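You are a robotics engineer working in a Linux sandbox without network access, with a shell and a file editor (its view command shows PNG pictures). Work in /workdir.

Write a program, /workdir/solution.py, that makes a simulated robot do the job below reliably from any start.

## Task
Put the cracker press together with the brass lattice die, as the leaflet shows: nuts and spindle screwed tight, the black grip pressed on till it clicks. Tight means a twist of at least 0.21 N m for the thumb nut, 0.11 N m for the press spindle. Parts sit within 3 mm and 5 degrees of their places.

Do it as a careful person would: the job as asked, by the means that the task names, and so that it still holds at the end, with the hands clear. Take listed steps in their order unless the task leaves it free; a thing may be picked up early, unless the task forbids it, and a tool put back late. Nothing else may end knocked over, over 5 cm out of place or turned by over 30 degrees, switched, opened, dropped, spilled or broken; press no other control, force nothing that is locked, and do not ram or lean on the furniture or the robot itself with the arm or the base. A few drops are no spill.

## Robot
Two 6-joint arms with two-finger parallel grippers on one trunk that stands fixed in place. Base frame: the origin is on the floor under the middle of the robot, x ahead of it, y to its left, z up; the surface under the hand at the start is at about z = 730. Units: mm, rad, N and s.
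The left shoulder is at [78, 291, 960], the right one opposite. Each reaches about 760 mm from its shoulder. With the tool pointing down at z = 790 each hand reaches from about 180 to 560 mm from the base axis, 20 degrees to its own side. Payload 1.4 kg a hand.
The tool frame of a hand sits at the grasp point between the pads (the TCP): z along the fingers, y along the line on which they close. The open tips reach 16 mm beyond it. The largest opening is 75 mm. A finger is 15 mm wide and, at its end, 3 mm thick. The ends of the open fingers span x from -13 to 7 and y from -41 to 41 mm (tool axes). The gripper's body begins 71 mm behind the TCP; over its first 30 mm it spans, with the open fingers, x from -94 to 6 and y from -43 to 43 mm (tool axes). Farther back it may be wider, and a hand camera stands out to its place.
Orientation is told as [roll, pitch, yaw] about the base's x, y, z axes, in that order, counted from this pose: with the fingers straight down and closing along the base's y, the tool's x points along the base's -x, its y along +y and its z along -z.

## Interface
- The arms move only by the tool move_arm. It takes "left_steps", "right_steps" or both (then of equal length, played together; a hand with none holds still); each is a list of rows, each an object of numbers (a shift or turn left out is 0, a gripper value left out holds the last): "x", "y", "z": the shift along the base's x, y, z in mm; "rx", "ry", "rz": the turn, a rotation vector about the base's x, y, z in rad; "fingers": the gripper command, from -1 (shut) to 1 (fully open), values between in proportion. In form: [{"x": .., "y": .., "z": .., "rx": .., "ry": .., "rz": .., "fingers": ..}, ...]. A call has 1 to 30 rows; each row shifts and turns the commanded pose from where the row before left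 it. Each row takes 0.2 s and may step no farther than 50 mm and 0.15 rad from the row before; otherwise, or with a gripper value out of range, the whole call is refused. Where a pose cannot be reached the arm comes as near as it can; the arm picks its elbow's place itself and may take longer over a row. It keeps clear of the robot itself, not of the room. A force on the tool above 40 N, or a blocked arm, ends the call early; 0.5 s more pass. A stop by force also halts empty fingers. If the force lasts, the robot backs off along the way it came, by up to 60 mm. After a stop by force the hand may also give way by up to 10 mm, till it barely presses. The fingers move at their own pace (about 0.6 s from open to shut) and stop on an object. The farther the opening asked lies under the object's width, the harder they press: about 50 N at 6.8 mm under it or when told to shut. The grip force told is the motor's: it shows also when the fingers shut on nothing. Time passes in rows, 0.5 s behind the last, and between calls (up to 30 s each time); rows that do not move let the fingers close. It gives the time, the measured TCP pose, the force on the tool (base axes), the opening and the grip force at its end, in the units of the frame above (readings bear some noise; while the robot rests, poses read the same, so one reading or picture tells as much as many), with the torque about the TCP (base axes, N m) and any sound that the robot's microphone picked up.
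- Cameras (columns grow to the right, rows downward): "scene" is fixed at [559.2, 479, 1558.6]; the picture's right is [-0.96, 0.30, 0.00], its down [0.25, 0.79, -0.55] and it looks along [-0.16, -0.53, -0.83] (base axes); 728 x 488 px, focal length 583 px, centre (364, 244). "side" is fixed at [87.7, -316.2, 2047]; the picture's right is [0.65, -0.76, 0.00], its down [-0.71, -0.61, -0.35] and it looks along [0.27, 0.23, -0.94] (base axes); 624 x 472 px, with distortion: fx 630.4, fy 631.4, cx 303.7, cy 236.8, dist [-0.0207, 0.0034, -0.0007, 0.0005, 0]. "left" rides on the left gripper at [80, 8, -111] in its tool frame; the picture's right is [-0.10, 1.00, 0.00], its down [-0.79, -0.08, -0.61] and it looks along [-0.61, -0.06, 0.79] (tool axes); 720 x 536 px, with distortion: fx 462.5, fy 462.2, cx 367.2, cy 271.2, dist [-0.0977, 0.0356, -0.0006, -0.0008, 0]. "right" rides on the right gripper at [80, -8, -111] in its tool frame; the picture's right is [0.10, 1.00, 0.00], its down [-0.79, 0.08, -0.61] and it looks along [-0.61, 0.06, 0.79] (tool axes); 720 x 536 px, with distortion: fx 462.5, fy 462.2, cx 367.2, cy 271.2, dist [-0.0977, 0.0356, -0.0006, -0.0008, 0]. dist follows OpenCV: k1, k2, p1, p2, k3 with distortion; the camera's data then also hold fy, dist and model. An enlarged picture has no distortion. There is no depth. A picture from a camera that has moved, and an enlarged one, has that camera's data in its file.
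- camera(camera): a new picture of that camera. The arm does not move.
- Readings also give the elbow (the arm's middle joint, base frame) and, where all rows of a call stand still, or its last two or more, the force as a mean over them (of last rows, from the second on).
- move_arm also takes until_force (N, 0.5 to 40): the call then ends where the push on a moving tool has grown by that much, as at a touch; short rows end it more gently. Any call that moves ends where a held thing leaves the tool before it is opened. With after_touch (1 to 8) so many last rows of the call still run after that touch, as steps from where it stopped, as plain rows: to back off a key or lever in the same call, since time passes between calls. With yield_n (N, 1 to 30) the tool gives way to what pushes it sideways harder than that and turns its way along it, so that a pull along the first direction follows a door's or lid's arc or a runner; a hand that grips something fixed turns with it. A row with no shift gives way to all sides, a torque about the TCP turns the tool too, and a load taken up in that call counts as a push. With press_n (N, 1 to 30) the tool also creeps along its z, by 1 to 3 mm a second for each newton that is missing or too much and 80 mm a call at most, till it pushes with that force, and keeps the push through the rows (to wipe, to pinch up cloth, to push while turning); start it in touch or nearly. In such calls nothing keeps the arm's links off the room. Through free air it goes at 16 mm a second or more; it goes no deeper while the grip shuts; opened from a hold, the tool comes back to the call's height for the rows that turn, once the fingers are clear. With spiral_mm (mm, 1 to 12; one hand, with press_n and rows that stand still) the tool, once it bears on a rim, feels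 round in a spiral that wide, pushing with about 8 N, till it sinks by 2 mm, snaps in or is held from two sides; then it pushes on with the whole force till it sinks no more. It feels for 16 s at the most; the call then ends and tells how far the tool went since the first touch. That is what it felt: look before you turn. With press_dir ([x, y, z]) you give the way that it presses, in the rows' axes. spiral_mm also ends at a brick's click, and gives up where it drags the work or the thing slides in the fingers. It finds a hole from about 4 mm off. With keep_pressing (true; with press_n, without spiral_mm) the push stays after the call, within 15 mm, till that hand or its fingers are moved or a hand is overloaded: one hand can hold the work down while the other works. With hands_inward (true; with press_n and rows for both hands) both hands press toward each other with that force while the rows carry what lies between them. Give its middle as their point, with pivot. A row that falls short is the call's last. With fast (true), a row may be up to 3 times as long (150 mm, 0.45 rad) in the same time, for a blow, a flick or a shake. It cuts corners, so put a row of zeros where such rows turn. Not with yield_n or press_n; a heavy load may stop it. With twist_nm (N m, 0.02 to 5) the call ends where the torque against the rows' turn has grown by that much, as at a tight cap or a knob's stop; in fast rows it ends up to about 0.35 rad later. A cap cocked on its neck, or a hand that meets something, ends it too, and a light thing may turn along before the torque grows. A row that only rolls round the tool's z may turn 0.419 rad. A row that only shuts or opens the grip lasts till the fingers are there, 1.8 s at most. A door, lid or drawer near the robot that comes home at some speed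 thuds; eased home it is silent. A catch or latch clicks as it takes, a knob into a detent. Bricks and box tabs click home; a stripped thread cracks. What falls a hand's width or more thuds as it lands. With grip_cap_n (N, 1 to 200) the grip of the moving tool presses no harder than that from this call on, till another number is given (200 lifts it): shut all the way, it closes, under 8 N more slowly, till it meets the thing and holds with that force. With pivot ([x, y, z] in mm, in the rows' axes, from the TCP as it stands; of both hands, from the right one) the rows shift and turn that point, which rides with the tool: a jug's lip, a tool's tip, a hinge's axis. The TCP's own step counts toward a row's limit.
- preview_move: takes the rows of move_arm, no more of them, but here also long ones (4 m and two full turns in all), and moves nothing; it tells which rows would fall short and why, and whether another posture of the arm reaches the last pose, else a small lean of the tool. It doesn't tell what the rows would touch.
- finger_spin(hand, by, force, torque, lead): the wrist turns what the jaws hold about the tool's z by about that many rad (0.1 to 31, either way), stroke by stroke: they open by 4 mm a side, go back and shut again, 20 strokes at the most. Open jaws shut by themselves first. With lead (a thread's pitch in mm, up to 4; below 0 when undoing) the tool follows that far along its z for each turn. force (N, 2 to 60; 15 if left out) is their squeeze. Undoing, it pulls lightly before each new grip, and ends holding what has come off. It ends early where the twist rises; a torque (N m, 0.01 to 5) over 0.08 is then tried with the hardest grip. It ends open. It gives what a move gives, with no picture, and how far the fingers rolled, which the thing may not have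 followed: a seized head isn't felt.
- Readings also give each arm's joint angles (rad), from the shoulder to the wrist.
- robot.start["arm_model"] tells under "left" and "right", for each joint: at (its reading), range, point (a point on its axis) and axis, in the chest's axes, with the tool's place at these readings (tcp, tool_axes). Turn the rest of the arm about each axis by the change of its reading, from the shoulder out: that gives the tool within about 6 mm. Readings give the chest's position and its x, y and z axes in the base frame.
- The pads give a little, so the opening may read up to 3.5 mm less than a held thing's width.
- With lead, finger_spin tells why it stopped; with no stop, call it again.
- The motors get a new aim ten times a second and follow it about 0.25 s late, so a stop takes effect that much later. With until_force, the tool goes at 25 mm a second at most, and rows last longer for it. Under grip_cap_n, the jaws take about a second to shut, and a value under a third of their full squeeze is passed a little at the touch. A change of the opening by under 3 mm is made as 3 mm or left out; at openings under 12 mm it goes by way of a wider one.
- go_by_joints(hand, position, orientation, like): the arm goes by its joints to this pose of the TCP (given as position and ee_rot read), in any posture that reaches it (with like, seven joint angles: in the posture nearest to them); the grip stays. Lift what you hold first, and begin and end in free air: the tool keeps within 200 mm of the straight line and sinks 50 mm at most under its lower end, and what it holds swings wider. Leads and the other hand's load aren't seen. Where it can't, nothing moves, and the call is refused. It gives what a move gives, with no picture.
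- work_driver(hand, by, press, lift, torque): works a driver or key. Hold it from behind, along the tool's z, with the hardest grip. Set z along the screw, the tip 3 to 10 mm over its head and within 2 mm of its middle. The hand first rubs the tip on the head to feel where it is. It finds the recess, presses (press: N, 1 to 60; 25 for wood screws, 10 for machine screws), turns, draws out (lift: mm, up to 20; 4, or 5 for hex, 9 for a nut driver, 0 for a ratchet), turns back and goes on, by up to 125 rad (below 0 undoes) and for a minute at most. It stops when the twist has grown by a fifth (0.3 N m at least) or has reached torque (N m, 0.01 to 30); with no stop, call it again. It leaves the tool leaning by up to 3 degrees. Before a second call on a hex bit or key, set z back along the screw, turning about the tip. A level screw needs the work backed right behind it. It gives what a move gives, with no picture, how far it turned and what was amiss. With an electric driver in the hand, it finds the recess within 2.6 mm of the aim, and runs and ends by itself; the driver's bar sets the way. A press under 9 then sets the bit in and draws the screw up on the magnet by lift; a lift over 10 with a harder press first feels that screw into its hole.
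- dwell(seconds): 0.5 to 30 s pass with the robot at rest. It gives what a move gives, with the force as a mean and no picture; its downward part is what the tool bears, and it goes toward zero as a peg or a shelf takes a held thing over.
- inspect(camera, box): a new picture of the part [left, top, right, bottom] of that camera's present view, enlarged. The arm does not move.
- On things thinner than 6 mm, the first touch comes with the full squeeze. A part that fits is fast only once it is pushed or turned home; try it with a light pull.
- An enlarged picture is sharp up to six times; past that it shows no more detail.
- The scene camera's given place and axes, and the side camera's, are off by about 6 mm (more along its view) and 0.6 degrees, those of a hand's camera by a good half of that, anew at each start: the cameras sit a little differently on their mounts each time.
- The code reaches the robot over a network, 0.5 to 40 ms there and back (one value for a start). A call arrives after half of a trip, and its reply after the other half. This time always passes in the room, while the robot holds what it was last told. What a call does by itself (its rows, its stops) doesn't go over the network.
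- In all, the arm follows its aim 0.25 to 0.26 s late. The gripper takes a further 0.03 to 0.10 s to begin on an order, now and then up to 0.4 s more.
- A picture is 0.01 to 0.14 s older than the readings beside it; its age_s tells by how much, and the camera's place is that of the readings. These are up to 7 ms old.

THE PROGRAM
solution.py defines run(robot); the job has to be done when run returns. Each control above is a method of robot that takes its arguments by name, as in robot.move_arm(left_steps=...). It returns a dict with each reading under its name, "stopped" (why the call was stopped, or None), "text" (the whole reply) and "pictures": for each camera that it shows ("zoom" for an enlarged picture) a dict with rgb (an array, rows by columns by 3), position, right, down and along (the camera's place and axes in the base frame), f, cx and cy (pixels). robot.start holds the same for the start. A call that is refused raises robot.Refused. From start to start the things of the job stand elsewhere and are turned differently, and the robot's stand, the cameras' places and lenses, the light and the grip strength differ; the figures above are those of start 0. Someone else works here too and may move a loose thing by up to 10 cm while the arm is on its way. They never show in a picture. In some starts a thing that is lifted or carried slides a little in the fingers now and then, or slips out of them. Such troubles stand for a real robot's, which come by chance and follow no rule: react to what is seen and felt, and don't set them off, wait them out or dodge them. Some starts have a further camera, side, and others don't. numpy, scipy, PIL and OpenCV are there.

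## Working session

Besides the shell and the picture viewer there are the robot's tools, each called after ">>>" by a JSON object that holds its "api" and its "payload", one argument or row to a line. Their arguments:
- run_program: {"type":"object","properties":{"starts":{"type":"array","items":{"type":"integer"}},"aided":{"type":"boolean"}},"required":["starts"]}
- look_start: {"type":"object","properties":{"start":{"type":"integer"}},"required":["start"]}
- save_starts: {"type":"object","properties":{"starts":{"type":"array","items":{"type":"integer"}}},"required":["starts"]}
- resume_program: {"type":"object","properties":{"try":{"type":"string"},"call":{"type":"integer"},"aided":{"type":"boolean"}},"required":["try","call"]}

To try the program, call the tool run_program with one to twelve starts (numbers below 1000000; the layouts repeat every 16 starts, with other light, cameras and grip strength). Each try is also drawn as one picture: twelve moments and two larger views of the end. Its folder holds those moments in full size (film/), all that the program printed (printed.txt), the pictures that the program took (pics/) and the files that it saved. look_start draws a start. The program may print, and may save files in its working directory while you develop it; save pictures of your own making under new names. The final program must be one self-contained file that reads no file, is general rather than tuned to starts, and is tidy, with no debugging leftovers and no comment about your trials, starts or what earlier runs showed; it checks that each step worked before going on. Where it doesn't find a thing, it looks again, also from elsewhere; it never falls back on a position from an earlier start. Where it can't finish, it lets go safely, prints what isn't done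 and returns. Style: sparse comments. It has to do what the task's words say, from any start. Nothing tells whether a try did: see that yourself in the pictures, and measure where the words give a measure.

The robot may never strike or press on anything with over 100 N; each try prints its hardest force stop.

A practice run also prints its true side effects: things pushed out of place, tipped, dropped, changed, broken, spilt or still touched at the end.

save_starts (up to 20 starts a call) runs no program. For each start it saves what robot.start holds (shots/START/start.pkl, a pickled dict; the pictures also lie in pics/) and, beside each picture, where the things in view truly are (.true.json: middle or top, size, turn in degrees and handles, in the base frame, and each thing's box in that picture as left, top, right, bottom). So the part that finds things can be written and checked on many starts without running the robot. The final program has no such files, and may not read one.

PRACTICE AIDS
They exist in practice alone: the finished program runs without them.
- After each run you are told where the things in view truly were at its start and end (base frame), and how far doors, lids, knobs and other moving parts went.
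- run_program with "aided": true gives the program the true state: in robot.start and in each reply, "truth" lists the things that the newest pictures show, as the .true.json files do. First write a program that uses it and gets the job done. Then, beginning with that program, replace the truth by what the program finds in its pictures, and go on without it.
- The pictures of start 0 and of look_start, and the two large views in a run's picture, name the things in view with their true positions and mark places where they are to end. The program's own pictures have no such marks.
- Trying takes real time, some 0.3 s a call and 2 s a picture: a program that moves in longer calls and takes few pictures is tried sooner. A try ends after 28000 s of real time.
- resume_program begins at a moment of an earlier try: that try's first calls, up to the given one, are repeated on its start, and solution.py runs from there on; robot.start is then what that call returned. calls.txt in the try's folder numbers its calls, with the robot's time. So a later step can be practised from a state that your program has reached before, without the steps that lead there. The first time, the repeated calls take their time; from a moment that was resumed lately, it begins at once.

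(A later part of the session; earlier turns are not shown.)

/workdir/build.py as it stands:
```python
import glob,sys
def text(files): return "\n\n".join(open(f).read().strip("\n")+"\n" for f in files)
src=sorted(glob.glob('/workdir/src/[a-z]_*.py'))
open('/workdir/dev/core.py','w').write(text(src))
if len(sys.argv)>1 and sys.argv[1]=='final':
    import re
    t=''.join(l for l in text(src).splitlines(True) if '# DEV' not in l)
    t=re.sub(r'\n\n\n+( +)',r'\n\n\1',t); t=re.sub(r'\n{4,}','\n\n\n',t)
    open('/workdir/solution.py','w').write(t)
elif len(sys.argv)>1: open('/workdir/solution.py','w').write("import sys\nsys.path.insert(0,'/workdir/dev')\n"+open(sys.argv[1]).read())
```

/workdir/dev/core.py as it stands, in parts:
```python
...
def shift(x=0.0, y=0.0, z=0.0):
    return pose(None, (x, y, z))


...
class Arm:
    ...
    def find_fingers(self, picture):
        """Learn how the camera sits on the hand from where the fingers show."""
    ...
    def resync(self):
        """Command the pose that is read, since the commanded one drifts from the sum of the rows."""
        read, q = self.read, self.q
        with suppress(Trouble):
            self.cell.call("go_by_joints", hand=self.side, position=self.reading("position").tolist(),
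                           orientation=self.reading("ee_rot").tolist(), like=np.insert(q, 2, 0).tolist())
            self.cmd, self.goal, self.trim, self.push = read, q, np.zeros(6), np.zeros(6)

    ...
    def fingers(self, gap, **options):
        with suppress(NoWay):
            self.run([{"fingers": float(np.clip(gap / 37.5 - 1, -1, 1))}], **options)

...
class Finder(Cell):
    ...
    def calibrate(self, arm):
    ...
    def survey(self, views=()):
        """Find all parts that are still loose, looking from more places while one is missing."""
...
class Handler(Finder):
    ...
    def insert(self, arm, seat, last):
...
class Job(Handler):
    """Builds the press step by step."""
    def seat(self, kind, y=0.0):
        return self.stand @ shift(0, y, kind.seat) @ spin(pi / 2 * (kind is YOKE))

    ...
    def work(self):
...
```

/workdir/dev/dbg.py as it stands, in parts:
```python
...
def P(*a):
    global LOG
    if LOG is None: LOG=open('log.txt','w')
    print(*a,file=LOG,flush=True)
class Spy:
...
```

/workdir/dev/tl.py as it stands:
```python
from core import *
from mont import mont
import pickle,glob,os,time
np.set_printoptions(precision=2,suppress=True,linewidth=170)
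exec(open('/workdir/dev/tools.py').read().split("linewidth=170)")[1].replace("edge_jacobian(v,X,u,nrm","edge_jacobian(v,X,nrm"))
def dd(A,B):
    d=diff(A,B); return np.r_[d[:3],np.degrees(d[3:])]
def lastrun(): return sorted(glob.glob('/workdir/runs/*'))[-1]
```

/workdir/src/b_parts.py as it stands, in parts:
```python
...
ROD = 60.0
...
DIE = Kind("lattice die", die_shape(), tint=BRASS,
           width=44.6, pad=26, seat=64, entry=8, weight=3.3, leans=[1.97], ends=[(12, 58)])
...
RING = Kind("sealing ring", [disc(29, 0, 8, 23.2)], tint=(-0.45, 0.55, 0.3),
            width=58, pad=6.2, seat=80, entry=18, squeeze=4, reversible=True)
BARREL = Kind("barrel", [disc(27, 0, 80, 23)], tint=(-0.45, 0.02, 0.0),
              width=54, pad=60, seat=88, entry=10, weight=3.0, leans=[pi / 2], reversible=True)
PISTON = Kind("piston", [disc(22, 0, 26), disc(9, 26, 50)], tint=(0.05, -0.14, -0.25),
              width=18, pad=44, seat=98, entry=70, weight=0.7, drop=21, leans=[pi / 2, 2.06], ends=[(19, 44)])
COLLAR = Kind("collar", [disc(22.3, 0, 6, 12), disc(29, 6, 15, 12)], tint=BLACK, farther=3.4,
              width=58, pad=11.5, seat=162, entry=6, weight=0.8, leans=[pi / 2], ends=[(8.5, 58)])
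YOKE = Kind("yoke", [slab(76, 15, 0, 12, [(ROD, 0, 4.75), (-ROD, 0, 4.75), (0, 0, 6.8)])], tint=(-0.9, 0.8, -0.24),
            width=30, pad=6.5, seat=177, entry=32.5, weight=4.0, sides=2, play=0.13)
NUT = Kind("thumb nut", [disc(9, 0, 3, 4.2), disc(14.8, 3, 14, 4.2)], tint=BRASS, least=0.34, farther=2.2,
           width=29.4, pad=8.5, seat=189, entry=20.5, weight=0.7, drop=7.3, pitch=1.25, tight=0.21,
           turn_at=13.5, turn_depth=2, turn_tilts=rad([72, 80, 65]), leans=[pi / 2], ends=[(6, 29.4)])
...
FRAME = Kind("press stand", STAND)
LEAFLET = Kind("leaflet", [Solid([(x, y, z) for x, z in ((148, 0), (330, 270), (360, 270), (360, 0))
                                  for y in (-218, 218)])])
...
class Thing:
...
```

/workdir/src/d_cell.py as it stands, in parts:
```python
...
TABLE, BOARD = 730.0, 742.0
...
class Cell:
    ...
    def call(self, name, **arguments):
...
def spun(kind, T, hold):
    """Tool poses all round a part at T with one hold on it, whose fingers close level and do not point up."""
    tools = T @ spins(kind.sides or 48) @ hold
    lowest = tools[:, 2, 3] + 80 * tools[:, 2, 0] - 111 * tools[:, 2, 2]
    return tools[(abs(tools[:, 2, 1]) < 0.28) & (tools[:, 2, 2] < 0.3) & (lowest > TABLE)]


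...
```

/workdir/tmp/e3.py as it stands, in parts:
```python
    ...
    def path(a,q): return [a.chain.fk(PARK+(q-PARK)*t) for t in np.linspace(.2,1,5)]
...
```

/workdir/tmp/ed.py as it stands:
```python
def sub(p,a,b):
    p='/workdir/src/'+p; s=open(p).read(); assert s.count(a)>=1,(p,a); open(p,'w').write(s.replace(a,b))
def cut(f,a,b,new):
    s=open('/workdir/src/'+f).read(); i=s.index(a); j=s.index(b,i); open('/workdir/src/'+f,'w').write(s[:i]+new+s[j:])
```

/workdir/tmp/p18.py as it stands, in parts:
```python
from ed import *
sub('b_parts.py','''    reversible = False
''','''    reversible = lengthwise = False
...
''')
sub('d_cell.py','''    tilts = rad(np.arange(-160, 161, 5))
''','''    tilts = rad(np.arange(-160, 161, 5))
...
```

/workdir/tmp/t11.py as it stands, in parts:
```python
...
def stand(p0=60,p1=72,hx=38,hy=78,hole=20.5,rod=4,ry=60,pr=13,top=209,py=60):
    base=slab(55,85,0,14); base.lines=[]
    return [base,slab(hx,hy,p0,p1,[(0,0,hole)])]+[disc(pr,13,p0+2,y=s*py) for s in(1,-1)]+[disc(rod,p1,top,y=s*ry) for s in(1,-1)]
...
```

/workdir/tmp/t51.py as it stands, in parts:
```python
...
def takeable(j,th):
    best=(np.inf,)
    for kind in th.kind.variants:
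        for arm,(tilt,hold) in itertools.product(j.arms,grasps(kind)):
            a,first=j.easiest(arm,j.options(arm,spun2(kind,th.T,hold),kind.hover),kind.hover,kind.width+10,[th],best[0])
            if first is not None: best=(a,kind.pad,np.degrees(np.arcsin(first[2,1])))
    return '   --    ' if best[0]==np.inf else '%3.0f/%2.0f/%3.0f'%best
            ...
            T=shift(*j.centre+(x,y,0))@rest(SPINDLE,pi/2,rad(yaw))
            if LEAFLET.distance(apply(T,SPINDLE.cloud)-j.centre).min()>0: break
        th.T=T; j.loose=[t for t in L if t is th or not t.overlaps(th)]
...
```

View /workdir/tmp/a.png

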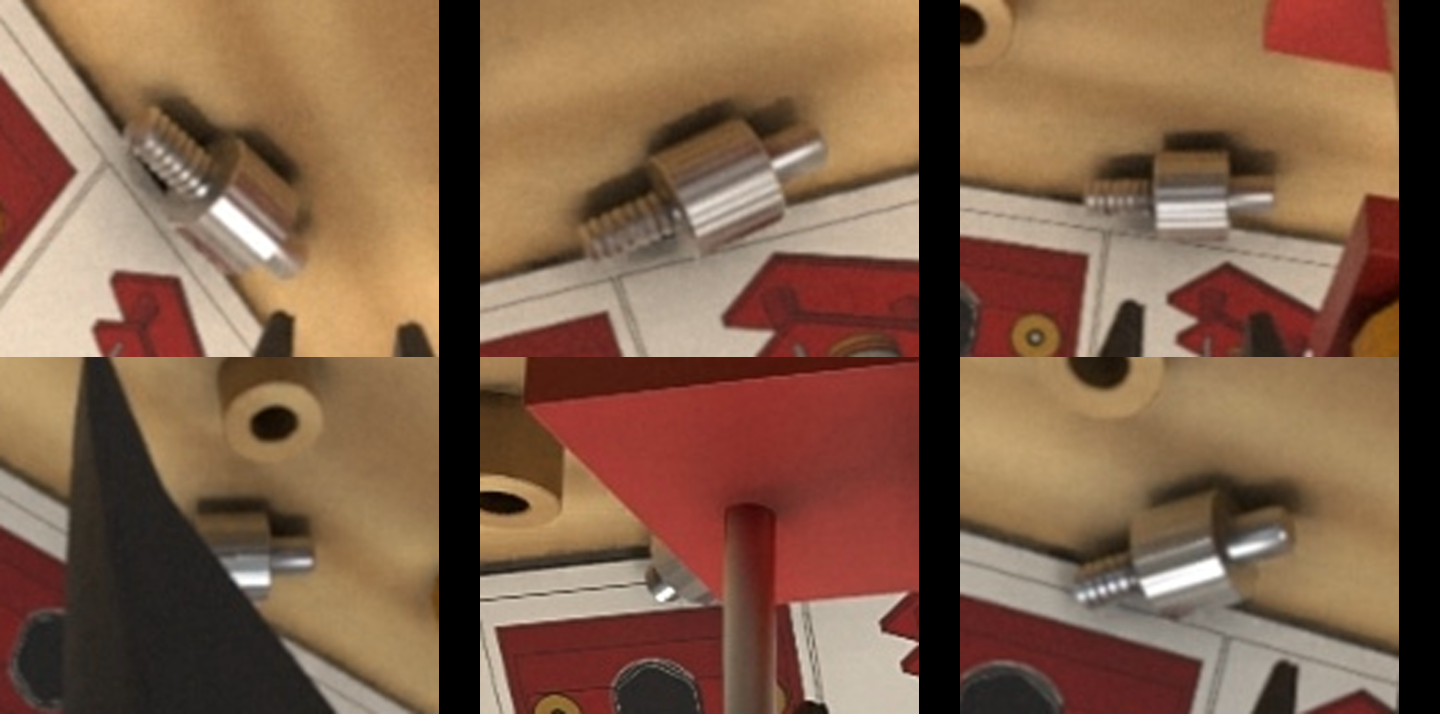

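```bash
cd /workdir/tmp; python3 - <<'EOF'
from ed import *
sub('b_parts.py','((148, 0), (330, 270)','((151, 0), (330, 270)')
sub('d_cell.py','''    return tools[(abs(tools[:, 2, 1]) < 0.28) & (tools[:, 2, 2] < 0.3) & (lowest > TABLE)]''',
'''    level = abs(tools[:, 2, 1]) < (0.28 if kind is kind.plain else 0.4)
    return tools[level & (tools[:, 2, 2] < 0.3) & (lowest > TABLE)]''')
EOF
cd ..; python3 build.py; cd tmp; sed -i 's/spun2(kind,th.T,hold),kind.hover/spun(kind,th.T,hold),kind.hover/; s/-j.centre).min()>0/-j.centre).min()>3/' t51.py
(timeout 400 python3 t51.py 33,39 -200,-150,-80,-40,0,40,80,150 90,103,120,150,180,30,60,75 > o1.txt & timeout 400 python3 t51.py 32 -200,-150,-80,-40,0,40,80,150 90,103,120,150,180,30,60,75 > o2.txt; wait); cat o1.txt o2.txt
cat > ../solution.py <<'EOF'
import sys
sys.path.insert(0,'/workdir/dev')
import os; os.environ['OPENBLAS_NUM_THREADS']='1'
from dbg import *
import traceback
def run(robot):
    cv2.setNumThreads(1); spy=Spy(robot,857); job=Job(spy)
    try:
        job.stand=shift(485,25,742); job.centre=job.stand[:3,3].copy()
        job.fixed=[Thing(FRAME,job.stand),Thing(LEAFLET,job.stand)]+[Thing(k,job.seat(k)) for k in (DIE,RING,BARREL,PISTON,COLLAR,YOKE)]+[Thing(NUT,job.seat(NUT,y)) for y in (ROD,-ROD)]
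        for a in job.arms:
            a.resync(); a.fingers(75); a.find_fingers(job.call('camera',camera=a.side)['pictures'][a.side])
        job.survey([v for a in job.arms for v in job.calibrate(a)])
        job.skip=15; job.work()
    except Exception: P(traceback.format_exc()); print(traceback.format_exc()[-400:])
    P('END',spy.n,job.now['time_s'],time.process_time())
EOF
sed -n 876,905p ../runs/059_start129/calls.txt | tr '\n' ';'; grep -n "class Spy" -A40 ../dev/dbg.py
```

```text
33 [489.  26.] -200.0 0.28   1/29/  0 |   0/29/  0 |   1/29/  0 |   1/32/  0 |   0/51/  0 |   0/ 9/  0 |   1/ 9/  0 |   2/ 9/ -8 cpu 1
33 [489.  26.] -150.0 0.28   1/29/  0 |   3/29/  0 |   4/51/-15 |   3/32/  8 |   0/32/  0 |   1/32/  0 |   1/ 9/  0 |   2/ 9/ -8 cpu 1
33 [489.  26.] -80.0 0.28   8/ 9/-22 |   3/29/  0 |   9/51/-22 |    --     |    --     |   0/ 9/  0 |   1/ 9/  0 |   2/ 9/ -8 cpu 1
33 [489.  26.] -40.0 0.28   9/ 9/-22 |   3/51/  8 |   2/51/ -8 |    --     |    --     |   1/ 9/  7 |   1/ 9/  0 |   2/ 9/ -8 cpu 2
33 [489.  26.] 0.0 0.28   9/ 9/-22 |   2/51/  8 |   1/51/  0 |    --     |    --     |    --     |   2/ 9/  0 |   4/ 9/ -8 cpu 2
33 [489.  26.] 40.0 0.28   9/51/-22 |   2/51/  8 |   1/51/  0 |   1/32/ -8 |    --     |    --     |   4/ 9/  7 |   4/ 9/ -8 cpu 2
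33 [489.  26.] 80.0 0.28   8/ 9/ 23 |   3/51/  8 |   1/51/  0 |   0/32/  0 |    --     |    --     |   6/ 9/ 15 |   2/29/  0 cpu 1
33 [489.  26.] 150.0 0.28   1/29/  0 |   3/29/  0 |   1/51/  0 |   0/51/  0 |   0/51/  0 |   1/32/ -8 |   4/ 9/ 15 |   2/29/  0 cpu 1
39 [547. -78.] -200.0 0.28   1/29/  0 |   1/29/  0 |   1/29/  0 |   1/32/  0 |   0/51/  0 |   0/ 9/  0 |   2/ 9/ -8 |   2/29/  0 cpu 1
39 [547. -78.] -150.0 0.28   1/29/  0 |   3/29/  0 |   7/51/-22 |    --     |   0/32/  0 |   1/32/  0 |   1/ 9/ -8 |   3/29/  0 cpu 1
39 [547. -78.] -80.0 0.28  10/ 9/ 23 |   3/29/  0 |    --     |    --     |    --     |   1/32/  0 |   1/ 9/ -8 |   3/ 9/-15 cpu 1
39 [547. -78.] -40.0 0.28  10/ 9/-22 |    --     |    --     |    --     |    --     |   2/ 9/  7 |   1/ 9/ -8 |   3/ 9/-15 cpu 1
39 [547. -78.] 0.0 0.28  11/ 9/-22 |    --     |    --     |    --     |    --     |    --     |   6/ 9/  0 |    --     cpu 1
39 [547. -78.] 40.0 0.28    --     |   7/51/ 23 |   4/51/ 15 |   4/32/ -8 |    --     |    --     |    --     |    --     cpu 1
39 [547. -78.] 80.0 0.28    --     |   5/51/ 23 |   2/51/ 15 |   1/51/ -8 |    --     |    --     |    --     |    --     cpu 1
39 [547. -78.] 150.0 0.28   1/29/  0 |   4/51/ 15 |   1/51/  8 |   0/51/  0 |   0/51/  0 |    --     |    --     |   3/29/  0 cpu 1
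32 [488. -68.] -200.0 0.28   1/29/  0 |   0/29/  0 |   1/29/  0 |   0/32/  0 |   0/51/  0 |   0/ 9/  0 |   1/ 9/  0 |   2/29/  0 cpu 1
32 [488. -68.] -150.0 0.28   1/29/  0 |   3/29/  0 |   4/51/ -8 |   1/32/  8 |   0/32/  0 |   1/32/  0 |   1/ 9/  0 |   2/ 9/ -8 cpu 1
32 [488. -68.] -80.0 0.28   7/51/-22 |   3/29/  0 |   4/51/-15 |   6/ 9/ 23 |   3/32/  8 |   0/ 9/  0 |   1/ 9/  0 |   2/ 9/ -8 cpu 1
32 [488. -68.] -40.0 0.28   8/51/-22 |    --     |   6/51/-15 |    --     |    --     |   1/ 9/  7 |   1/ 9/  0 |   2/ 9/ -8 cpu 2
32 [488. -68.] 0.0 0.28   8/ 9/-22 |   3/51/ 15 |   2/51/  0 |    --     |    --     |    --     |   1/ 9/  0 |   2/ 9/ -8 cpu 2
32 [488. -68.] 40.0 0.28   9/ 9/-22 |   3/51/ 15 |   1/51/  0 |   1/32/ -8 |    --     |    --     |   2/ 9/  7 |   2/ 9/ -8 cpu 1
32 [488. -68.] 80.0 0.28   9/51/ 23 |   3/51/  8 |   1/51/  0 |   0/32/  0 |    --     |    --     |    --     |   2/29/  0 cpu 1
32 [488. -68.] 150.0 0.28   1/29/  0 |   3/51/  8 |   1/51/  0 |   0/51/  0 |   0/51/  0 |   3/ 9/-15 |   5/ 9/ 23 |   2/29/  0 cpu 1
876 1474.0 s move_arm;877 1474.0 s camera;878 1477.6 s move_arm;879 1481.3 s move_arm;880 1481.3 s camera;881 1485.6 s move_arm;882 1489.8 s move_arm;883 1489.8 s camera;884 1494.8 s move_arm;885 1498.7 s move_arm;886 1498.7 s camera;887 1503.1 s move_arm;888 1507.9 s move_arm;889 1507.9 s camera;890 1513.5 s move_arm;891 1516.5 s move_arm;892 1516.5 s camera;893 1518.5 s move_arm;894 1518.5 s camera;895 1520.6 s move_arm;896 1520.6 s camera;897 1522.9 s move_arm;898 1522.9 s camera;899 1526.4 s move_arm;900 1529.8 s move_arm;901 1529.8 s camera;902 1531.9 s move_arm;903 1531.9 s camera;904 1533.9 s move_arm;905 1533.9 s camera;8:class Spy:
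9-    def __init__(s,robot,n=0): s.r=robot; s.Refused=robot.Refused; s.n=n; s.start=robot.start; s.truth={}; s.note(robot.start); s.rec=[]
10-    def note(s,r):
11-        for t in r.get('truth') or []:
12-            k=t['name']
13-            if k=='thumb nut': continue
14-            s.truth[k]=t
15-        if r.get('truth'):
16-            n=[t for t in r['truth'] if t['name']=='thumb nut']
17-            s.nuts=list({tuple(t['centre']):t for t in n}.values())
18-    def __getattr__(s,name):
19-        def f(**kw):
20-            s.n+=1
21-            r=getattr(s.r,name)(**kw); s.note(r)
22-            if r.get('stopped'): P('   STOP',s.n,name,r['stopped'])
23-            return r
24-        return f
25-def tp(spy,name):
26-    t=spy.truth[name]; return t['centre'],t['yaw'],t['tilt']
27-def checkpoint(cell,name,extra=None):
28-    r=cell.robot; cell.robot=None; now=cell.now; cell.now={k:v for k,v in now.items() if k!='pictures'}
29-    pickle.dump((r.n,cell,extra),open(f'ck_{name}.pkl','wb')); cell.robot=r; cell.now=now; P('CHECKPOINT',name,r.n,'t',cell.now['time_s'])
30-def restore(robot,path):
31-    n,cell,extra=pickle.load(open(path,'rb')); cell.robot=Spy(robot,n); cell.now.update(robot.start)
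32-    for a in cell.arms:
33-        if not hasattr(a,'goal'): a.goal,a.trim,a.push=a.chain.ik(a.cmd),np.zeros(6),np.zeros(6)
34-    return cell,extra
35-def keep(name,obj): pickle.dump(obj,open(name+'.pkl','wb'))
36-def shot(name,v,items=(),scale=1,gamma=.8): cv2.imwrite(name+'.png',draw(v,list(items),scale,None,gamma)[...,::-1])
37-KN=dict(zip('lattice die,star die,sealing ring,press barrel,piston,barrel collar,press yoke,thumb nut,press spindle,hand grip'.split(','),(DIE,STAR,RING,BARREL,PISTON,COLLAR,YOKE,NUT,SPINDLE,GRIP)))
38-def truepose(t):
39-    k=KN[t['name']]
40-    T=shift(*t['centre'])@spin(rad(t['yaw']))
41-    if t['tilt']>45: T=T@spin(pi/2)@tip(pi/2)
42-    return T@shift(*-k.middle)
43-def setup(robot):
44-    spy=Spy(robot); c=Cell(spy); t=spy.truth['star die']['centre']
45-    c.stand=shift(t[0]+135,t[1]-240,742); c.things=[Thing(FRAME,c.stand),Thing(LEAFLET,c.stand),Thing(SOCKET,c.stand@shift(82,-151))]
46-    c.things+=[Thing(KN[t['name']],truepose(t)) for t in list(spy.truth.values())+spy.nuts if t['name'] in KN]
47-    for a in c.arms:
48-        P('fingers',a.find_fingers(robot.start['pictures'][a.side]))
```

>>> {"api": "resume_program", "payload": {
  "try": "059_start129",
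  "call": 857
}}

```text
start 129: the program ran to its end; ended at 2301 s after 489 calls; force stops 1, the hardest at 40 N; side effects: none; picture: runs/061_start129/film.png
truly, at the start (base frame, mm): lattice die middle [441.0, 287.0, 759.0], turned -16.0 degrees; sealing ring middle [312.0, 172.0, 746.0], turned -26.0 degrees; press barrel middle [565.0, 175.0, 782.0], turned -90.0 degrees; piston middle [465.0, 175.0, 767.0], turned -90.0 degrees; barrel collar middle [585.0, 260.0, 749.0], turned -157.0 degrees; press yoke middle [368.0, 43.0, 748.0], turned 82.0 degrees; thumb nut middle [336.0, -88.0, 749.0], turned -148.0 degrees; thumb nut middle [325.0, -292.0, 740.0], turned 25.0 degrees; press spindle middle [404.0, -225.0, 756.0], turned 158.0 degrees; hand grip middle [523.0, -277.0, 757.0], turned 40.0 degrees; star die middle [350.0, 265.0, 759.0], turned -90.0 degrees; press stand middle [485.0, 25.0, 847.0], turned -90.0 degrees; plywood work board middle [570.0, 25.0, 747.0], turned -90.0 degrees
truly, at the end (base frame, mm): lattice die middle [484.0, 25.0, 823.0], turned -16.0 degrees; sealing ring middle [484.0, 25.0, 826.0], turned -3.0 degrees; press barrel middle [484.0, 24.0, 870.0], turned -135.0 degrees; piston middle [483.0, 25.0, 865.0], turned -104.0 degrees; barrel collar middle [484.0, 25.0, 911.0], turned 162.0 degrees; press yoke middle [485.0, 24.0, 925.0], turned 90.0 degrees; thumb nut middle [485.0, 85.0, 939.0], turned 70.0 degrees; thumb nut middle [484.0, -35.0, 937.0], turned -16.0 degrees; press spindle middle [485.0, 24.0, 938.0], turned -4.0 degrees; hand grip middle [485.0, 24.0, 968.0], turned 74.0 degrees; star die middle [350.0, 265.0, 759.0], turned -90.0 degrees; orange t-shirt middle [560.0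, -428.0, 752.0], its own corners (two of the hem, then the upper outer ends) [[583.0, -479.0, 733.0], [554.0, -424.0, 732.0], [622.0, -396.0, 731.0], [445.0, -472.0, 731.0]], the middle of its top edge [525.0, -383.0, 732.0], 22% lying open; folded teal t-shirt middle [443.0, -727.0, 761.0], turned -89.0 degrees; folded teal t-shirt middle [454.0, -734.0, 740.0], turned -91.0 degrees
Setback: stopped in row 13 (right hand): the held thing left the tool; the commanded pose is now the measured one.
Setback: stopped in row 14 (right hand): the force on the tool passed its limit at 40 N (the readings are from after the stop); the commanded pose is now the measured one.
The spindle is tight at 0.35 N m.
```

```bash
cd /workdir/runs/061_start129; grep -n -v -E "^\s+(stroke|grip|piece|gauge|turn|press)" log.txt | cut -c1-220 | head -90; ls | head -70
```

```text
1:fingers 0.55
2:fingers 0.59
3:calibrate left [0.62 0.76 0.69 0.73 0.64] [ 0.1  -0.62 -0.05 -1.28  2.29 -0.29] [-6.38 -5.18  1.13]
4:calibrate right [0.64 0.66 0.75 0.71 0.67] [-0.26 -0.24  0.    3.18  0.22  2.36] [11.59 -2.73 -0.95]
5:survey [('ar die', 0.7, -135, 240, 17, 0), ('grip', 0.68, 40, -302, 15, 0), ('socket', 0.7, 81, -150, 11, 0), ('pindle', 0.46, 29, -239, 14, 90)]
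6:===== 15 start the spindle
7:CHECKPOINT 15 903 t 1514.5
8:examine spindle 0.51 [29, -238, 14, 90] gone []
9:plan spindle right 1.5 [15. 75.]
10:  seen spindle 0.43 [-2.51 -0.53 -0.14 -0.02  0.1   1.83]
11:  at [ 0.19 -0.15 -1.01 -0.14  0.15  0.24]
12:  seen spindle 0.45 [ 0.89 -0.88 -0.1   0.   -0.   -0.34]
13:  at [-0.01 -0.35 -0.91 -0.14  0.15  0.24]
14:  gap spindle 26.9 59.0
15:  load spindle 0.39 0.39 0 [ 0.95 -0.09  0.69  0.06 -0.05 -0.22] 26.9
16:   STOP 927 move_arm stopped in row 13 (right hand): the held thing left the tool; the commanded pose is now the measured one
17:TROUBLE stopped in row 13 (right hand): the held thing left the tool; the commanded pose is now the measured one 927 1556.5
18:  seated spindle 0.22 [-0.21 -0.37  0.24  0.71 -0.13 -0.  ]
19:  seated spindle 0.22 [ 0.19 -0.29 -0.5   0.84  0.81  0.  ]
20:  seated spindle 0.18 [-0.51 -0.1  -2.25  0.07 -1.17  0.  ]
21:  seated spindle 0.19 [-0.39  0.19  0.71 -0.61 -1.17 -0.  ]
22:survey [('ar die', 0.7, -135, 240, 17, 0), ('grip', 0.68, 40, -302, 15, 0), ('socket', 0.7, 81, -150, 11, 0), ('pindle', 0.39, -91, -196, 14, 90)]
23:examine spindle 0.53 [-86, -196, 14, 90] gone []
24:plan spindle right 1.8 [30.84 60.  ]
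25:  seen spindle 0.58 [-1.9  -0.38  0.28 -0.09  0.03 -0.19]
26:  at [ 0.05 -0.65  0.47 -0.05 -0.2  -0.12]
27:  seen spindle 0.45 [ 0.3   0.73  0.19  0.11  0.02 -0.16]
28:  at [-0.31 -0.3   0.68 -0.38  0.1   0.25]
29:  gap spindle 26.9 59.0
30:  load spindle 0.58 0.58 0 [ 0.28  0.65  0.37  0.12  0.51 -0.2 ] 26.9
31:  load spindle 0.51 0.51 0.64 [ 1.19 -0.58 -0.69 -0.17 -0.6   0.3 ] 26.9
32:  load spindle 0.52 0.52 0.6 [ 0.17  0.73 -0.56  0.18 -0.33 -0.3 ] 26.9
33:    err [-1.15  1.76 22.24  0.11 -1.43 -0.03] [-0.7 -0.5  1.3]
38:  load spindle 0.51 0.51 0.61 [ 0.37 -0.18  0.12 -0.21 -0.07  0.35] 26.9
39:    err [ 5.54  0.98 22.18  0.68 -1.2   0.08] [2.3 0.4 0.8]
43:   STOP 1002 move_arm stopped in row 14 (right hand): the force on the tool passed its limit at 40 N (the readings are from after the stop); the commanded pose is now the measured one
44:TROUBLE stopped in row 14 (right hand): the force on the tool passed its limit at 40 N (the readings are from after the stop); the commanded pose is now the measured one 1002 1702.7
45:  load spindle 0.43 0.43 0 [-1.25 -1.78 -0.84 -0.31 -0.14  0.53] 26.9
46:survey [('ar die', 0.7, -135, 239, 17, 0), ('grip', 0.68, 41, -301, 15, 0), ('socket', 0.7, 82, -149, 11, 0), ('pindle', 1.0, -145, -80, 20, 89)]
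47:examine spindle 0.36 [-146, -79, 14, 90] gone []
48:plan spindle right 1.8 [20. 70.]
49:  seen spindle 0.37 [ 0.98  2.58  0.07  0.05 -0.04  4.16]
50:  at [-0.34  0.6   0.22  0.12 -0.12 -0.01]
51:  seen spindle 0.53 [-0.45  0.48 -0.02  0.04  0.    1.4 ]
52:  at [ 0.29  0.45 -0.02  0.05 -0.02 -0.22]
53:  gap spindle 26.9 59.2
54:  load spindle 0.49 0.49 0 [ 0.12  0.49 -0.07  0.18 -0.01 -0.48] 26.9
55:  load spindle 0.48 0.48 0.62 [ 0.18 -0.11  0.52  0.09  0.5  -0.23] 26.9
56:  load spindle 0.52 0.52 0.71 [-0.29  0.05  0.2   0.06 -0.06 -0.18] 26.9
57:    err [-6.4   1.95 13.13 -0.92  0.65  0.72] [-2.8 -5.  -1.8]
58:  load spindle 0.57 0.57 0.5 [ 0.78 -0.24 -0.16  0.01 -0.22 -0.04] 26.9
59:    err [-0.91 -1.88 10.34 -0.72 -0.31 -0.13] [-4.  -3.1  1.4]
60:  seated spindle 0.59 [-0.42 -1.25 -0.34  0.5   0.18 -0.  ]
61:===== 16 screw the spindle tight
62:CHECKPOINT 16 1066 t 1804.3
63:sweep left 2.1 57.00000000000001
123:===== 17 put the grip on
124:CHECKPOINT 17 1291 t 2225.7
125:examine grip 0.79 [39, -303, 15, 0] gone []
126:plan grip right 0.6 [35. 35.]
127:  seen grip 0.59 [ 0.05 -1.24 -2.12 -0.15  0.37 -0.93]
128:  at [-0.61  0.65 -0.03 -0.39 -0.08  0.21]
129:  seen grip 0.6 [ 0.69  2.4  -0.74 -0.4  -0.3   0.13]
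130:  at [-0.11  0.11  0.16 -0.28 -0.05  0.37]
131:  gap grip 52.7 59.4
132:  load grip 0.66 0.66 0 [-0.3   1.03 -0.26 -0.13  0.04  0.01] 52.7
133:  load grip 0.66 0.66 0.52 [-0.02 -0.39  0.26 -0.   -0.18  0.01] 52.7
134:  load grip 0.7 0.7 0.53 [-0.02  0.35  0.28  0.08 -0.11 -0.04] 52.7
135:    err [-0.75  0.31 13.    0.27 -0.66 -0.18] [6.8 6.1 6.1]
137:  load grip 0.72 0.72 0.46 [ 0.08  0.04 -0.11 -0.01  0.02  0.04] 52.7
138:    err [-0.3  -2.15  1.81 -0.87  0.71 -0.22] [5.1 4.1 0.9]
139:  load grip 0.72 0.72 0.59 [ 0.18 -0.28 -0.03  0.1  -0.05 -0.02] 52.7
140:    err [-3.39  2.7   2.28  0.1  -0.15  0.61] [4.3 2.8 3.3]
141:  seated grip 0.62 [ -1.32   1.37  -0.33   0.7   -0.11 -15.52]
142:===== 18 press the grip home
143:CHECKPOINT 18 1325 t 2265.5
144:      LAG 1337 [ 4.3 -6.5 16.9] [ 1.7 -0.6  4.1] [ 0.42  0.67  0.92  1.14  0.96 -0.89]
148:      LAG 1342 [-1.3  0.6 -9.4] [-12.7   3.9  -6.2] [ 0.42  0.71  0.78  1.25  0.95 -0.89]
149:END 1346 2301.1 57.222966097
calls.txt
ck_15.pkl
ck_16.pkl
ck_17.pkl
ck_18.pkl
film
film.png
log.txt
pics
printed.txt
s0903_survey.pkl
s0909_examine.pkl
s0964_survey.pkl
s0970_examine.pkl
s1034_survey.pkl
s1040_examine.pkl
s1294_examine.pkl
solution.py
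v0913_seen.pkl
v0922_seen.pkl
v0926_load.pkl
v0937_seated.pkl
v0940_seated.pkl
v0943_seated.pkl
v0946_seated.pkl
v0974_seen.pkl
v0981_seen.pkl
v0986_load.pkl
v0989_load.pkl
v0992_load.pkl
v0998_load.pkl
v1006_load.pkl
v1044_seen.pkl
v1048_seen.pkl
v1052_load.pkl
v1054_load.pkl
v1060_load.pkl
v1062_load.pkl
v1066_seated.pkl
v1074_gauge.pkl
v1231_gauge.pkl
v1257_gauge.pkl
v1298_seen.pkl
v1302_seen.pkl
v1307_load.pkl
v1309_load.pkl
v1316_load.pkl
v1319_load.pkl
v1321_load.pkl
v1325_seated.pkl
```

```bash
cd /workdir/runs/061_start129; sed -n 31,45p log.txt; grep -n go_by ../059_start129/calls.txt; sed -n '/^99[0-9] /p;/^100[0-6] /p' calls.txt; cat ../../src/c_arm.py | sed -n 150,332p
```

```text
  load spindle 0.51 0.51 0.64 [ 1.19 -0.58 -0.69 -0.17 -0.6   0.3 ] 26.9
  load spindle 0.52 0.52 0.6 [ 0.17  0.73 -0.56  0.18 -0.33 -0.3 ] 26.9
    err [-1.15  1.76 22.24  0.11 -1.43 -0.03] [-0.7 -0.5  1.3]
      turn 0 [ 0.49  1.89 21.57] [-2.6 -3.7  2.5]
      turn 1 [ 4.02  0.35 22.04] [-2.7 -0.3  0. ]
      turn 2 [ 5.77  0.11 21.94] [-2.8 -1.5  0.3]
      turn 3 [ 6.43  0.83 21.76] [-3.7 -2.2 -0.3]
  load spindle 0.51 0.51 0.61 [ 0.37 -0.18  0.12 -0.21 -0.07  0.35] 26.9
    err [ 5.54  0.98 22.18  0.68 -1.2   0.08] [2.3 0.4 0.8]
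      turn 0 [ 2.9  -1.58 21.46] [-2.9 -1.   0. ]
      turn 1 [ 1.64 -1.12 21.34] [-2.7 -1.7  0.9]
      turn 2 [ 2.93 -0.1  21.36] [-3.1 -1.7  0.7]
   STOP 1002 move_arm stopped in row 14 (right hand): the force on the tool passed its limit at 40 N (the readings are from after the stop); the commanded pose is now the measured one
TROUBLE stopped in row 14 (right hand): the force on the tool passed its limit at 40 N (the readings are from after the stop); the commanded pose is now the measured one 1002 1702.7
  load spindle 0.43 0.43 0 [-1.25 -1.78 -0.84 -0.31 -0.14  0.53] 26.9
78:78 152.4 s go_by_joints
106:106 184.8 s go_by_joints
138:138 220.1 s go_by_joints
177:177 259.3 s go_by_joints
207:207 291.2 s go_by_joints
244:244 332.0 s go_by_joints
299:299 400.4 s go_by_joints
334:334 431.6 s go_by_joints
345:345 451.9 s go_by_joints
351:351 467.0 s go_by_joints
357:357 482.2 s go_by_joints
365:365 498.6 s go_by_joints
372:372 514.2 s go_by_joints
378:378 529.3 s go_by_joints
385:385 544.6 s go_by_joints
391:391 559.8 s go_by_joints
397:397 575.5 s go_by_joints
405:405 591.5 s go_by_joints
411:411 606.6 s go_by_joints
417:417 621.8 s go_by_joints
425:425 637.8 s go_by_joints
431:431 652.9 s go_by_joints
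440:440 670.2 s go_by_joints
448:448 685.2 s go_by_joints
455:455 699.0 s go_by_joints
461:461 712.5 s go_by_joints
473:473 734.0 s go_by_joints
504:504 766.9 s go_by_joints
516:516 787.9 s go_by_joints
526:526 806.0 s go_by_joints
532:532 821.1 s go_by_joints
539:539 836.4 s go_by_joints
546:546 852.3 s go_by_joints
552:552 867.5 s go_by_joints
562:562 885.2 s go_by_joints
572:572 903.3 s go_by_joints
580:580 920.2 s go_by_joints
591:591 938.2 s go_by_joints
598:598 954.3 s go_by_joints
608:608 972.0 s go_by_joints
616:616 987.8 s go_by_joints
626:626 1006.3 s go_by_joints
633:633 1022.5 s go_by_joints
641:641 1037.7 s go_by_joints
649:649 1052.6 s go_by_joints
657:657 1067.5 s go_by_joints
664:664 1080.8 s go_by_joints
676:676 1100.0 s go_by_joints
682:682 1113.1 s go_by_joints
689:689 1127.5 s go_by_joints
695:695 1142.8 s go_by_joints
701:701 1157.9 s go_by_joints
709:709 1176.5 s go_by_joints
717:717 1193.2 s go_by_joints
723:723 1208.4 s go_by_joints
734:734 1226.4 s go_by_joints
740:740 1242.1 s go_by_joints
746:746 1257.4 s go_by_joints
765:765 1285.6 s go_by_joints
773:773 1300.5 s go_by_joints
780:780 1313.1 s go_by_joints
789:789 1329.9 s go_by_joints
797:797 1346.2 s go_by_joints
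803:803 1361.6 s go_by_joints
821:821 1387.5 s go_by_joints
855:855 1440.8 s go_by_joints
990 1675.8 s move_arm
991 1677.3 s move_arm
992 1677.3 s camera
993 1680.2 s move_arm
994 1683.0 s move_arm
995 1686.1 s move_arm
996 1689.6 s move_arm
997 1690.7 s move_arm
998 1690.7 s camera
999 1693.6 s move_arm
1000 1696.3 s move_arm
1001 1699.5 s move_arm
1002 1702.7 s move_arm
1003 1704.4 s move_arm
1004 1711.4 s move_arm
1005 1712.7 s move_arm
1006 1712.7 s camera
    def relaxed(self, T, most):
        """The tool pose, with its closing line tipped by up to most where the arm falls short of it."""
        axis = np.cross(T[:3, 1], UP)
        axis *= np.sign(T[:3, 1] @ (T[:3, 3] - self.chain.base))
        for angle in np.arange(0, most + 0.005, 0.01):
            tipped = nudge(T @ shift(*PAD), np.r_[0, 0, 0, angle * axis]) @ shift(*-PAD)
            if slack(self.joints_for(tipped)) > 0.04:
                break
        return tipped

    # ------------------------------------------------------------ seeing

    def find_fingers(self, picture):
        """Learn how the camera sits on the hand from where the fingers show."""
        view = View(picture)
        view.T = inv(self.read) @ view.T
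        dark = view.showing(cv2.GaussianBlur(view.rgb.max(2), (0, 0), 1.5) < 75)
        shape, cov, found = finger_edges(self.gap), spread(8, 8, 8, 0.006, 0.006, 0.006), []
        for depth in (-8, 0, 8):
            T = fit([dark], shape, shift(*depth * view.T[:3, 2]), cov, (20, 14, 10, 6, 4), mean=np.eye(4))[0]
            found.append(fit([view], shape, T, cov, mean=np.eye(4)))
        T, score, _ = max(found, key=lambda f: f[1])
        P("fingers", round(score, 2))  # DEV
        if score > 0.3:
            self.mount = inv(T)

    def eye_at(self, view, x):
        return self.tool_at(view.q, x) @ nudge(np.eye(4), x[MOUNT]) @ self.mount @ view.on_hand

    def refresh(self, view):
        view.T, view.tool = self.eye_at(view, self.x), self.tool_at(view.q)
        other = self.cell.other(self)
        view.covers = [(hand_shape(view.gap), view.tool), (hand_shape(round(other.gap)), other.tool)]
        return view

    def view_of(self, picture):
        view = View(picture)
        view.q, view.on_hand, view.gap = self.q, inv(self.read) @ view.T, round(self.gap)
        return self.refresh(view)

    def look(self, box=None):
        if box is None:
            return self.view_of(self.cell.call("camera", camera=self.side)["pictures"][self.side])
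        return self.view_of(self.cell.call("inspect", camera=self.side, box=box)["pictures"]["zoom"])

    def slope(self, model, x):
        """A pose that depends on the errors x, and its derivative."""
        here = model(x)
        return here, np.array([diff(model(x + d), here) for d in 0.01 * np.diag(ERROR_SIZE)]).T / (0.01 * ERROR_SIZE)

    def doubt(self, model, P=None):
        J = self.slope(model, self.x)[1]
        return J @ (self.P if P is None else P) @ J.T + FLOOR

    def seeming(self, view, T):
        return lambda x: view.T @ inv(self.eye_at(view, x)) @ T

    def carrying(self, x):
        return self.tool_at(self.q, x) @ self.load.T

    def learn(self, model, view, shape, others=(), least=0.5):
        """Correct the errors by where the view shows a shape whose pose there is model(errors)."""
        T = model(self.x)
        seen, score, left = locate(view, shape, T, self.doubt(model), others)
        if 0 < score < 0.65:
            loose = self.P.copy()
            loose[PLAY, PLAY] += spread(*3 * PLAY_SIZE)
            again = locate(view, shape, T, self.doubt(model, loose), others)
            if again[1] > max(least, score + 0.08):
                (seen, score, left), self.P = again, loose
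        if score > least:
            x = self.x
            for _ in range(2):
                expected, J = self.slope(model, x)
                gain = self.P @ J.T @ inv(J @ self.P @ J.T + FLOOR)
                x = self.x + gain @ (diff(seen, expected) + J @ (x - self.x))
            self.x, self.P = x, self.P - gain @ J @ self.P + gain @ left @ gain.T
        return score

    def anchor(self, view, shape, T, others=(), least=0.5):
        score = self.learn(self.seeming(view, T), view, shape, others, least)
        self.refresh(view)
        return score

    def age(self, moved):
        """Play is taken up anew as the joints move or their load changes."""
        keep = np.ones(len(self.x))
        keep[PLAY] = 0.9 * np.exp(-abs(moved) / 0.1)
        self.x = self.x * keep
        self.P = self.P * np.outer(keep, keep) + np.diag((1 - keep ** 2) * ERROR_SIZE ** 2)

    # ------------------------------------------------------------ moving

    def run(self, rows, **options):
        before = self.q
        for i in range(0, len(rows), 30):
            reply = self.cell.call("move_arm", **{f"{self.side}_steps": rows[i:i + 30]}, **options)
            short = any("out of reach" in key for key in reply) or self.reading("joint angles")[3] < BEND
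            if reply["stopped"] or short:
                self.cmd, self.goal, self.trim, self.push = self.read, self.q, np.zeros(6), np.zeros(6)
                break
        self.age(self.q - before)
        if norm(diff(self.read, self.cmd)[:3]) > 9 and "press_n" not in options:  # DEV
            self.load or P("      LAG", self.cell.robot.n, dd(self.read, self.cmd)[:3], self.reading("wrist_force"), self.q)  # DEV
        if reply["stopped"]:
            raise Stopped(reply["stopped"])
        if short:
            P("SHORT", [v for k, v in reply.items() if "out of reach" in k])  # DEV
            self.resync()
            raise NoWay(f"the {self.side} arm fell short")

    def resync(self):
        """Command the pose that is read, since the commanded one drifts from the sum of the rows."""
        read, q = self.read, self.q
        with suppress(Trouble):
            self.cell.call("go_by_joints", hand=self.side, position=self.reading("position").tolist(),
                           orientation=self.reading("ee_rot").tolist(), like=np.insert(q, 2, 0).tolist())
            self.cmd, self.goal, self.trim, self.push = read, q, np.zeros(6), np.zeros(6)

    def follow(self, qs, push=None, **options):
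        """Run through joint angles while the wrench that the hand exerts (N, N mm) goes over to push."""
        push = self.push if push is None else np.r_[push, np.zeros(6 - len(push))]
        weight = np.r_[self.load.kind.weight * UP if self.load else np.zeros(3), 0, 0, 0]
        rows = []
        for i, q in enumerate(qs):
            self.trim = np.clip(self.trim + q - self.goal, np.minimum(self.trim, -STICK), np.maximum(self.trim, STICK))
            wrench = weight + push + (self.push - push) * (1 - (i + 1) / len(qs))
            lead = self.trim + self.chain.jacobian(q).T @ wrench / STIFFNESS
            T = self.chain.fk(np.clip(q + lead, *(LIMITS + (-0.05, 0.05)).T))
            d = diff(T, self.cmd)
            n = int(max(norm(d[:3]) / 49, norm(d[3:]) / 0.148)) + 1
            row = np.r_[np.round(d[:3] / n, 1), d[3:] / n]  # the robot takes shifts in tenths of a millimetre
            rows += [dict(zip(("x", "y", "z", "rx", "ry", "rz"), map(float, row)))] * n
            self.cmd, self.goal = nudge(self.cmd, n * row), q
        self.age(self.chain.jacobian(q).T @ (push - self.push) / 5000)
        self.push = push
        return self.run(rows, **options)

    def trace(self, poses, push=None, **options):
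        return self.follow([self.joints_near(T) for T in poses], push, **options)

    def glide(self, legs):
        qs, a = [], self.goal
        for b, pace in legs:
            path = [self.chain.fk(a + t * (b - a)) for t in np.linspace(0, 1, 5)]
            d = np.array([diff(v, u) for u, v in zip(path, path[1:])])
            length = max(norm(d[:, :3], axis=1).sum(), 320 * norm(d[:, 3:], axis=1).sum()) / pace
            qs += [a + t * (b - a) for t in eased(length)] + [b]
            a = b
        return self.follow(qs, ())

    def reach(self, T, push=(), pace=12.0, rows=1, **options):
        """Go straight to a pose."""
        start = self.tool_at(self.goal)
        d = diff(T, start)
        steps = eased(max(norm(d[:3]) / pace, 300 * norm(d[3:]) / pace, rows / 1.5))
        return self.trace([nudge(start, t * d) for t in steps], push, **options)

    def withdraw(self):
        """Rise to the level from which the hand last went down."""
        rise = self.free_level - self.tool[2, 3]
        if rise > 3:
            self.reach(shift(z=rise) @ self.tool, pace=8)

    def fingers(self, gap, **options):
        with suppress(NoWay):
            self.run([{"fingers": float(np.clip(gap / 37.5 - 1, -1, 1))}], **options)

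    def settle(self, goal, within=0.5, point=PAD, tries=6):
        """Creep up on a pose against the joints' friction."""
        for _ in range(tries):
            error = diff(goal @ shift(*point), self.tool @ shift(*point))
            if norm(error[:3]) < within and norm(error[3:]) < within / 60:
                return True
            q = self.joints_near(goal)
            J = np.diag([1, 1, 1, 200, 200, 200]) @ self.chain.jacobian(q)
            damped = np.linalg.solve(J.T @ J + 45 ** 2 * np.eye(6), J.T @ J)
            miss, lead = damped @ (q - self.q), damped @ (self.goal + self.trim - self.q)
            way = np.sign(miss) * (abs(miss) > within / np.array([700, 700, 500, 330, 250, 120]))
            trim = self.goal + self.trim - q + 0.8 * miss * abs(way) + way * np.clip(0.002 - way * lead, 0, 0.006)
            self.goal, self.trim = q, trim * 0.03 / max(*abs(trim), 0.03)
            self.follow([q])
        return False
```

```bash
cd /workdir/tmp; cat > t54.py <<'EOF'
from rp import *
import inspect,dbg
print(inspect.getsource(dbg.snap)); print(inspect.getsource(dbg.mont))
EOF
python3 t54.py; ls ../runs/061_start129/pics | sed -n 1,400p | tr '\n' ' ' | sed 's/[0-9]*_[a-z]*.json //g' | cut -c1-1500; cat s.py | head -30
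```

```text
def snap(name,view,items):
    v=view.lean(); v.rgb=cv2.imencode('.jpg',v.rgb,[1,95])[1]; cov=v.covers; v.covers=[(v.gap,cov[0][1]),(75,cov[1][1])]
    names={id(k.shape):k for k in (*PARTS,FRAME)}; keep(name,(v,[(names.get(id(s),'Y'),T) for s,T in items]))

def mont(ims,cols,w,fn,labels=None,rgb=True):
    out=[]
    h=int(w*.745)
    for k,i in enumerate(ims):
        o=np.zeros((h,w,3),np.uint8); s=min(h/i.shape[0],w/i.shape[1]); i=cv2.resize(np.ascontiguousarray(i),None,fx=s,fy=s,interpolation=cv2.INTER_AREA if s<1 else cv2.INTER_CUBIC)[:h,:w]; o[:i.shape[0],:i.shape[1]]=i
        cv2.putText(o,str(labels[k] if labels else k),(4,16),0,.55,(0,255,255),1); out.append(o)
    while len(out)%cols: out.append(np.zeros_like(out[0]))
    m=np.vstack([np.hstack(out[i:i+cols]) for i in range(0,len(out),cols)])
    cv2.imwrite(fn,m[...,::-1] if rgb else m)

1002_right.png 1005_left.png 1008_right.png 1011_left.png 1013_left.png 1015_left.png 1017_left.png 1021_right.png 1023_right.png 1025_right.png 1027_right.png 1029_right.png 1031_right.png 1033_right.png 1037_right.png 1044_right.png 1049_right.png 1052_right.png 1055_right.png 1061_right.png 1070_right.png 1077_left.png 1080_right.png 1083_left.png 1085_left.png 1087_left.png 1089_left.png 1092_right.png 1094_right.png 1096_right.png 1098_right.png 1100_right.png 1102_right.png 1104_right.png 1108_right.png 1112_right.png 1116_right.png 1118_right.png 1124_right.png 1126_right.png 1131_right.png 1134_left.png 1139_left.png 1299_left.png 1325_left.png 1333_left.png 1334_left.png 1336_left.png 1337_left.png 1339_left.png 1340_left.png 1342_left.png 1343_left.png 1345_left.png 1346_left.png 1348_left.png 1349_left.png 1352_left.png 1353_left.png 1355_left.png 1356_left.png 1358_left.png 1363_right.png 1367_right.png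 1371_right.png 1376_right.png 1378_right.png 1385_right.png 1388_right.png 1390_right.png 1394_right.png 1397_left.png 1401_left.png 920_left.png 923_right.png 926_left.png 928_left.png 931_left.png 933_left.png 935_left.png 938_right.png 940_right.png 942_right.png 944_right.png 946_right.png 949_left.png 951_left.png 953_left.png 955_left.png 958_right.png 960_right.png 962_right.png 964_right.png 966_right.png 968_right.png 970_right.png 975_right.png 984_right.png 988_right.png 993_left.png 996_right.png 999_left.png 
import sys
sys.path.insert(0,'/workdir/dev')
from dbg import *
d=sys.argv[1]; fs=sorted(glob.glob(f'/workdir/runs/{d}*/v*.pkl'))
a,b=int(sys.argv[2]),int(sys.argv[3])
fs=[f for f in fs if a<=int(os.path.basename(f)[1:].split('_')[0])<=b]
cols=int(sys.argv[4]) if len(sys.argv)>4 else 3
sheet(fs,cols,1500//cols)
```

```bash
cd /workdir/tmp; python3 s.py 061 986 1062 3; grep -n "def sheet" -A16 ../dev/dbg.py
```

```text
92:def sheet(files,cols=3,w=520,crop=None,fn='/workdir/tmp/a.png',gamma=.8):
93-    ims=[]
94-    for f in files:
95-        v,items=getv(f); im=draw(v,[i for i in items if any(s.lines or s.circle for s in i[0])],2,None,gamma)
96-        ims.append(im if crop is None else im[crop[1]*2:crop[3]*2,crop[0]*2:crop[2]*2])
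97-    mont(ims,cols,w,fn,[os.path.basename(f)[:-4] for f in files])
98-def nut_truth(c,p):
99-    t=min(c.robot.nuts,key=lambda t:norm(np.array(t['centre'])-p)); return t['centre'],t['yaw'],t['tilt']
100-def wrench(a):
101-    q=a.q; tau=STIFFNESS*(a.chain.ik(a.cmd)-q); return np.linalg.solve(a.chain.jacobian(q).T,tau)*(1,1,1,1e-3,1e-3,1e-3)
102-def retone(v):
103-    v.tone=cv2.GaussianBlur(16*np.sqrt(v.rgb.astype(np.float32)+8),(0,0),.7); return v
104-def snap(name,view,items):
105-    v=view.lean(); v.rgb=cv2.imencode('.jpg',v.rgb,[1,95])[1]; cov=v.covers; v.covers=[(v.gap,cov[0][1]),(75,cov[1][1])]
106-    names={id(k.shape):k for k in (*PARTS,FRAME)}; keep(name,(v,[(names.get(id(s),'Y'),T) for s,T in items]))
107-def getv(f):
108-    v,items=pickle.load(open(f,'rb')); v.rgb=cv2.imdecode(v.rgb,1); v.covers=[(hand_shape(g),T) for g,T in v.covers]
```

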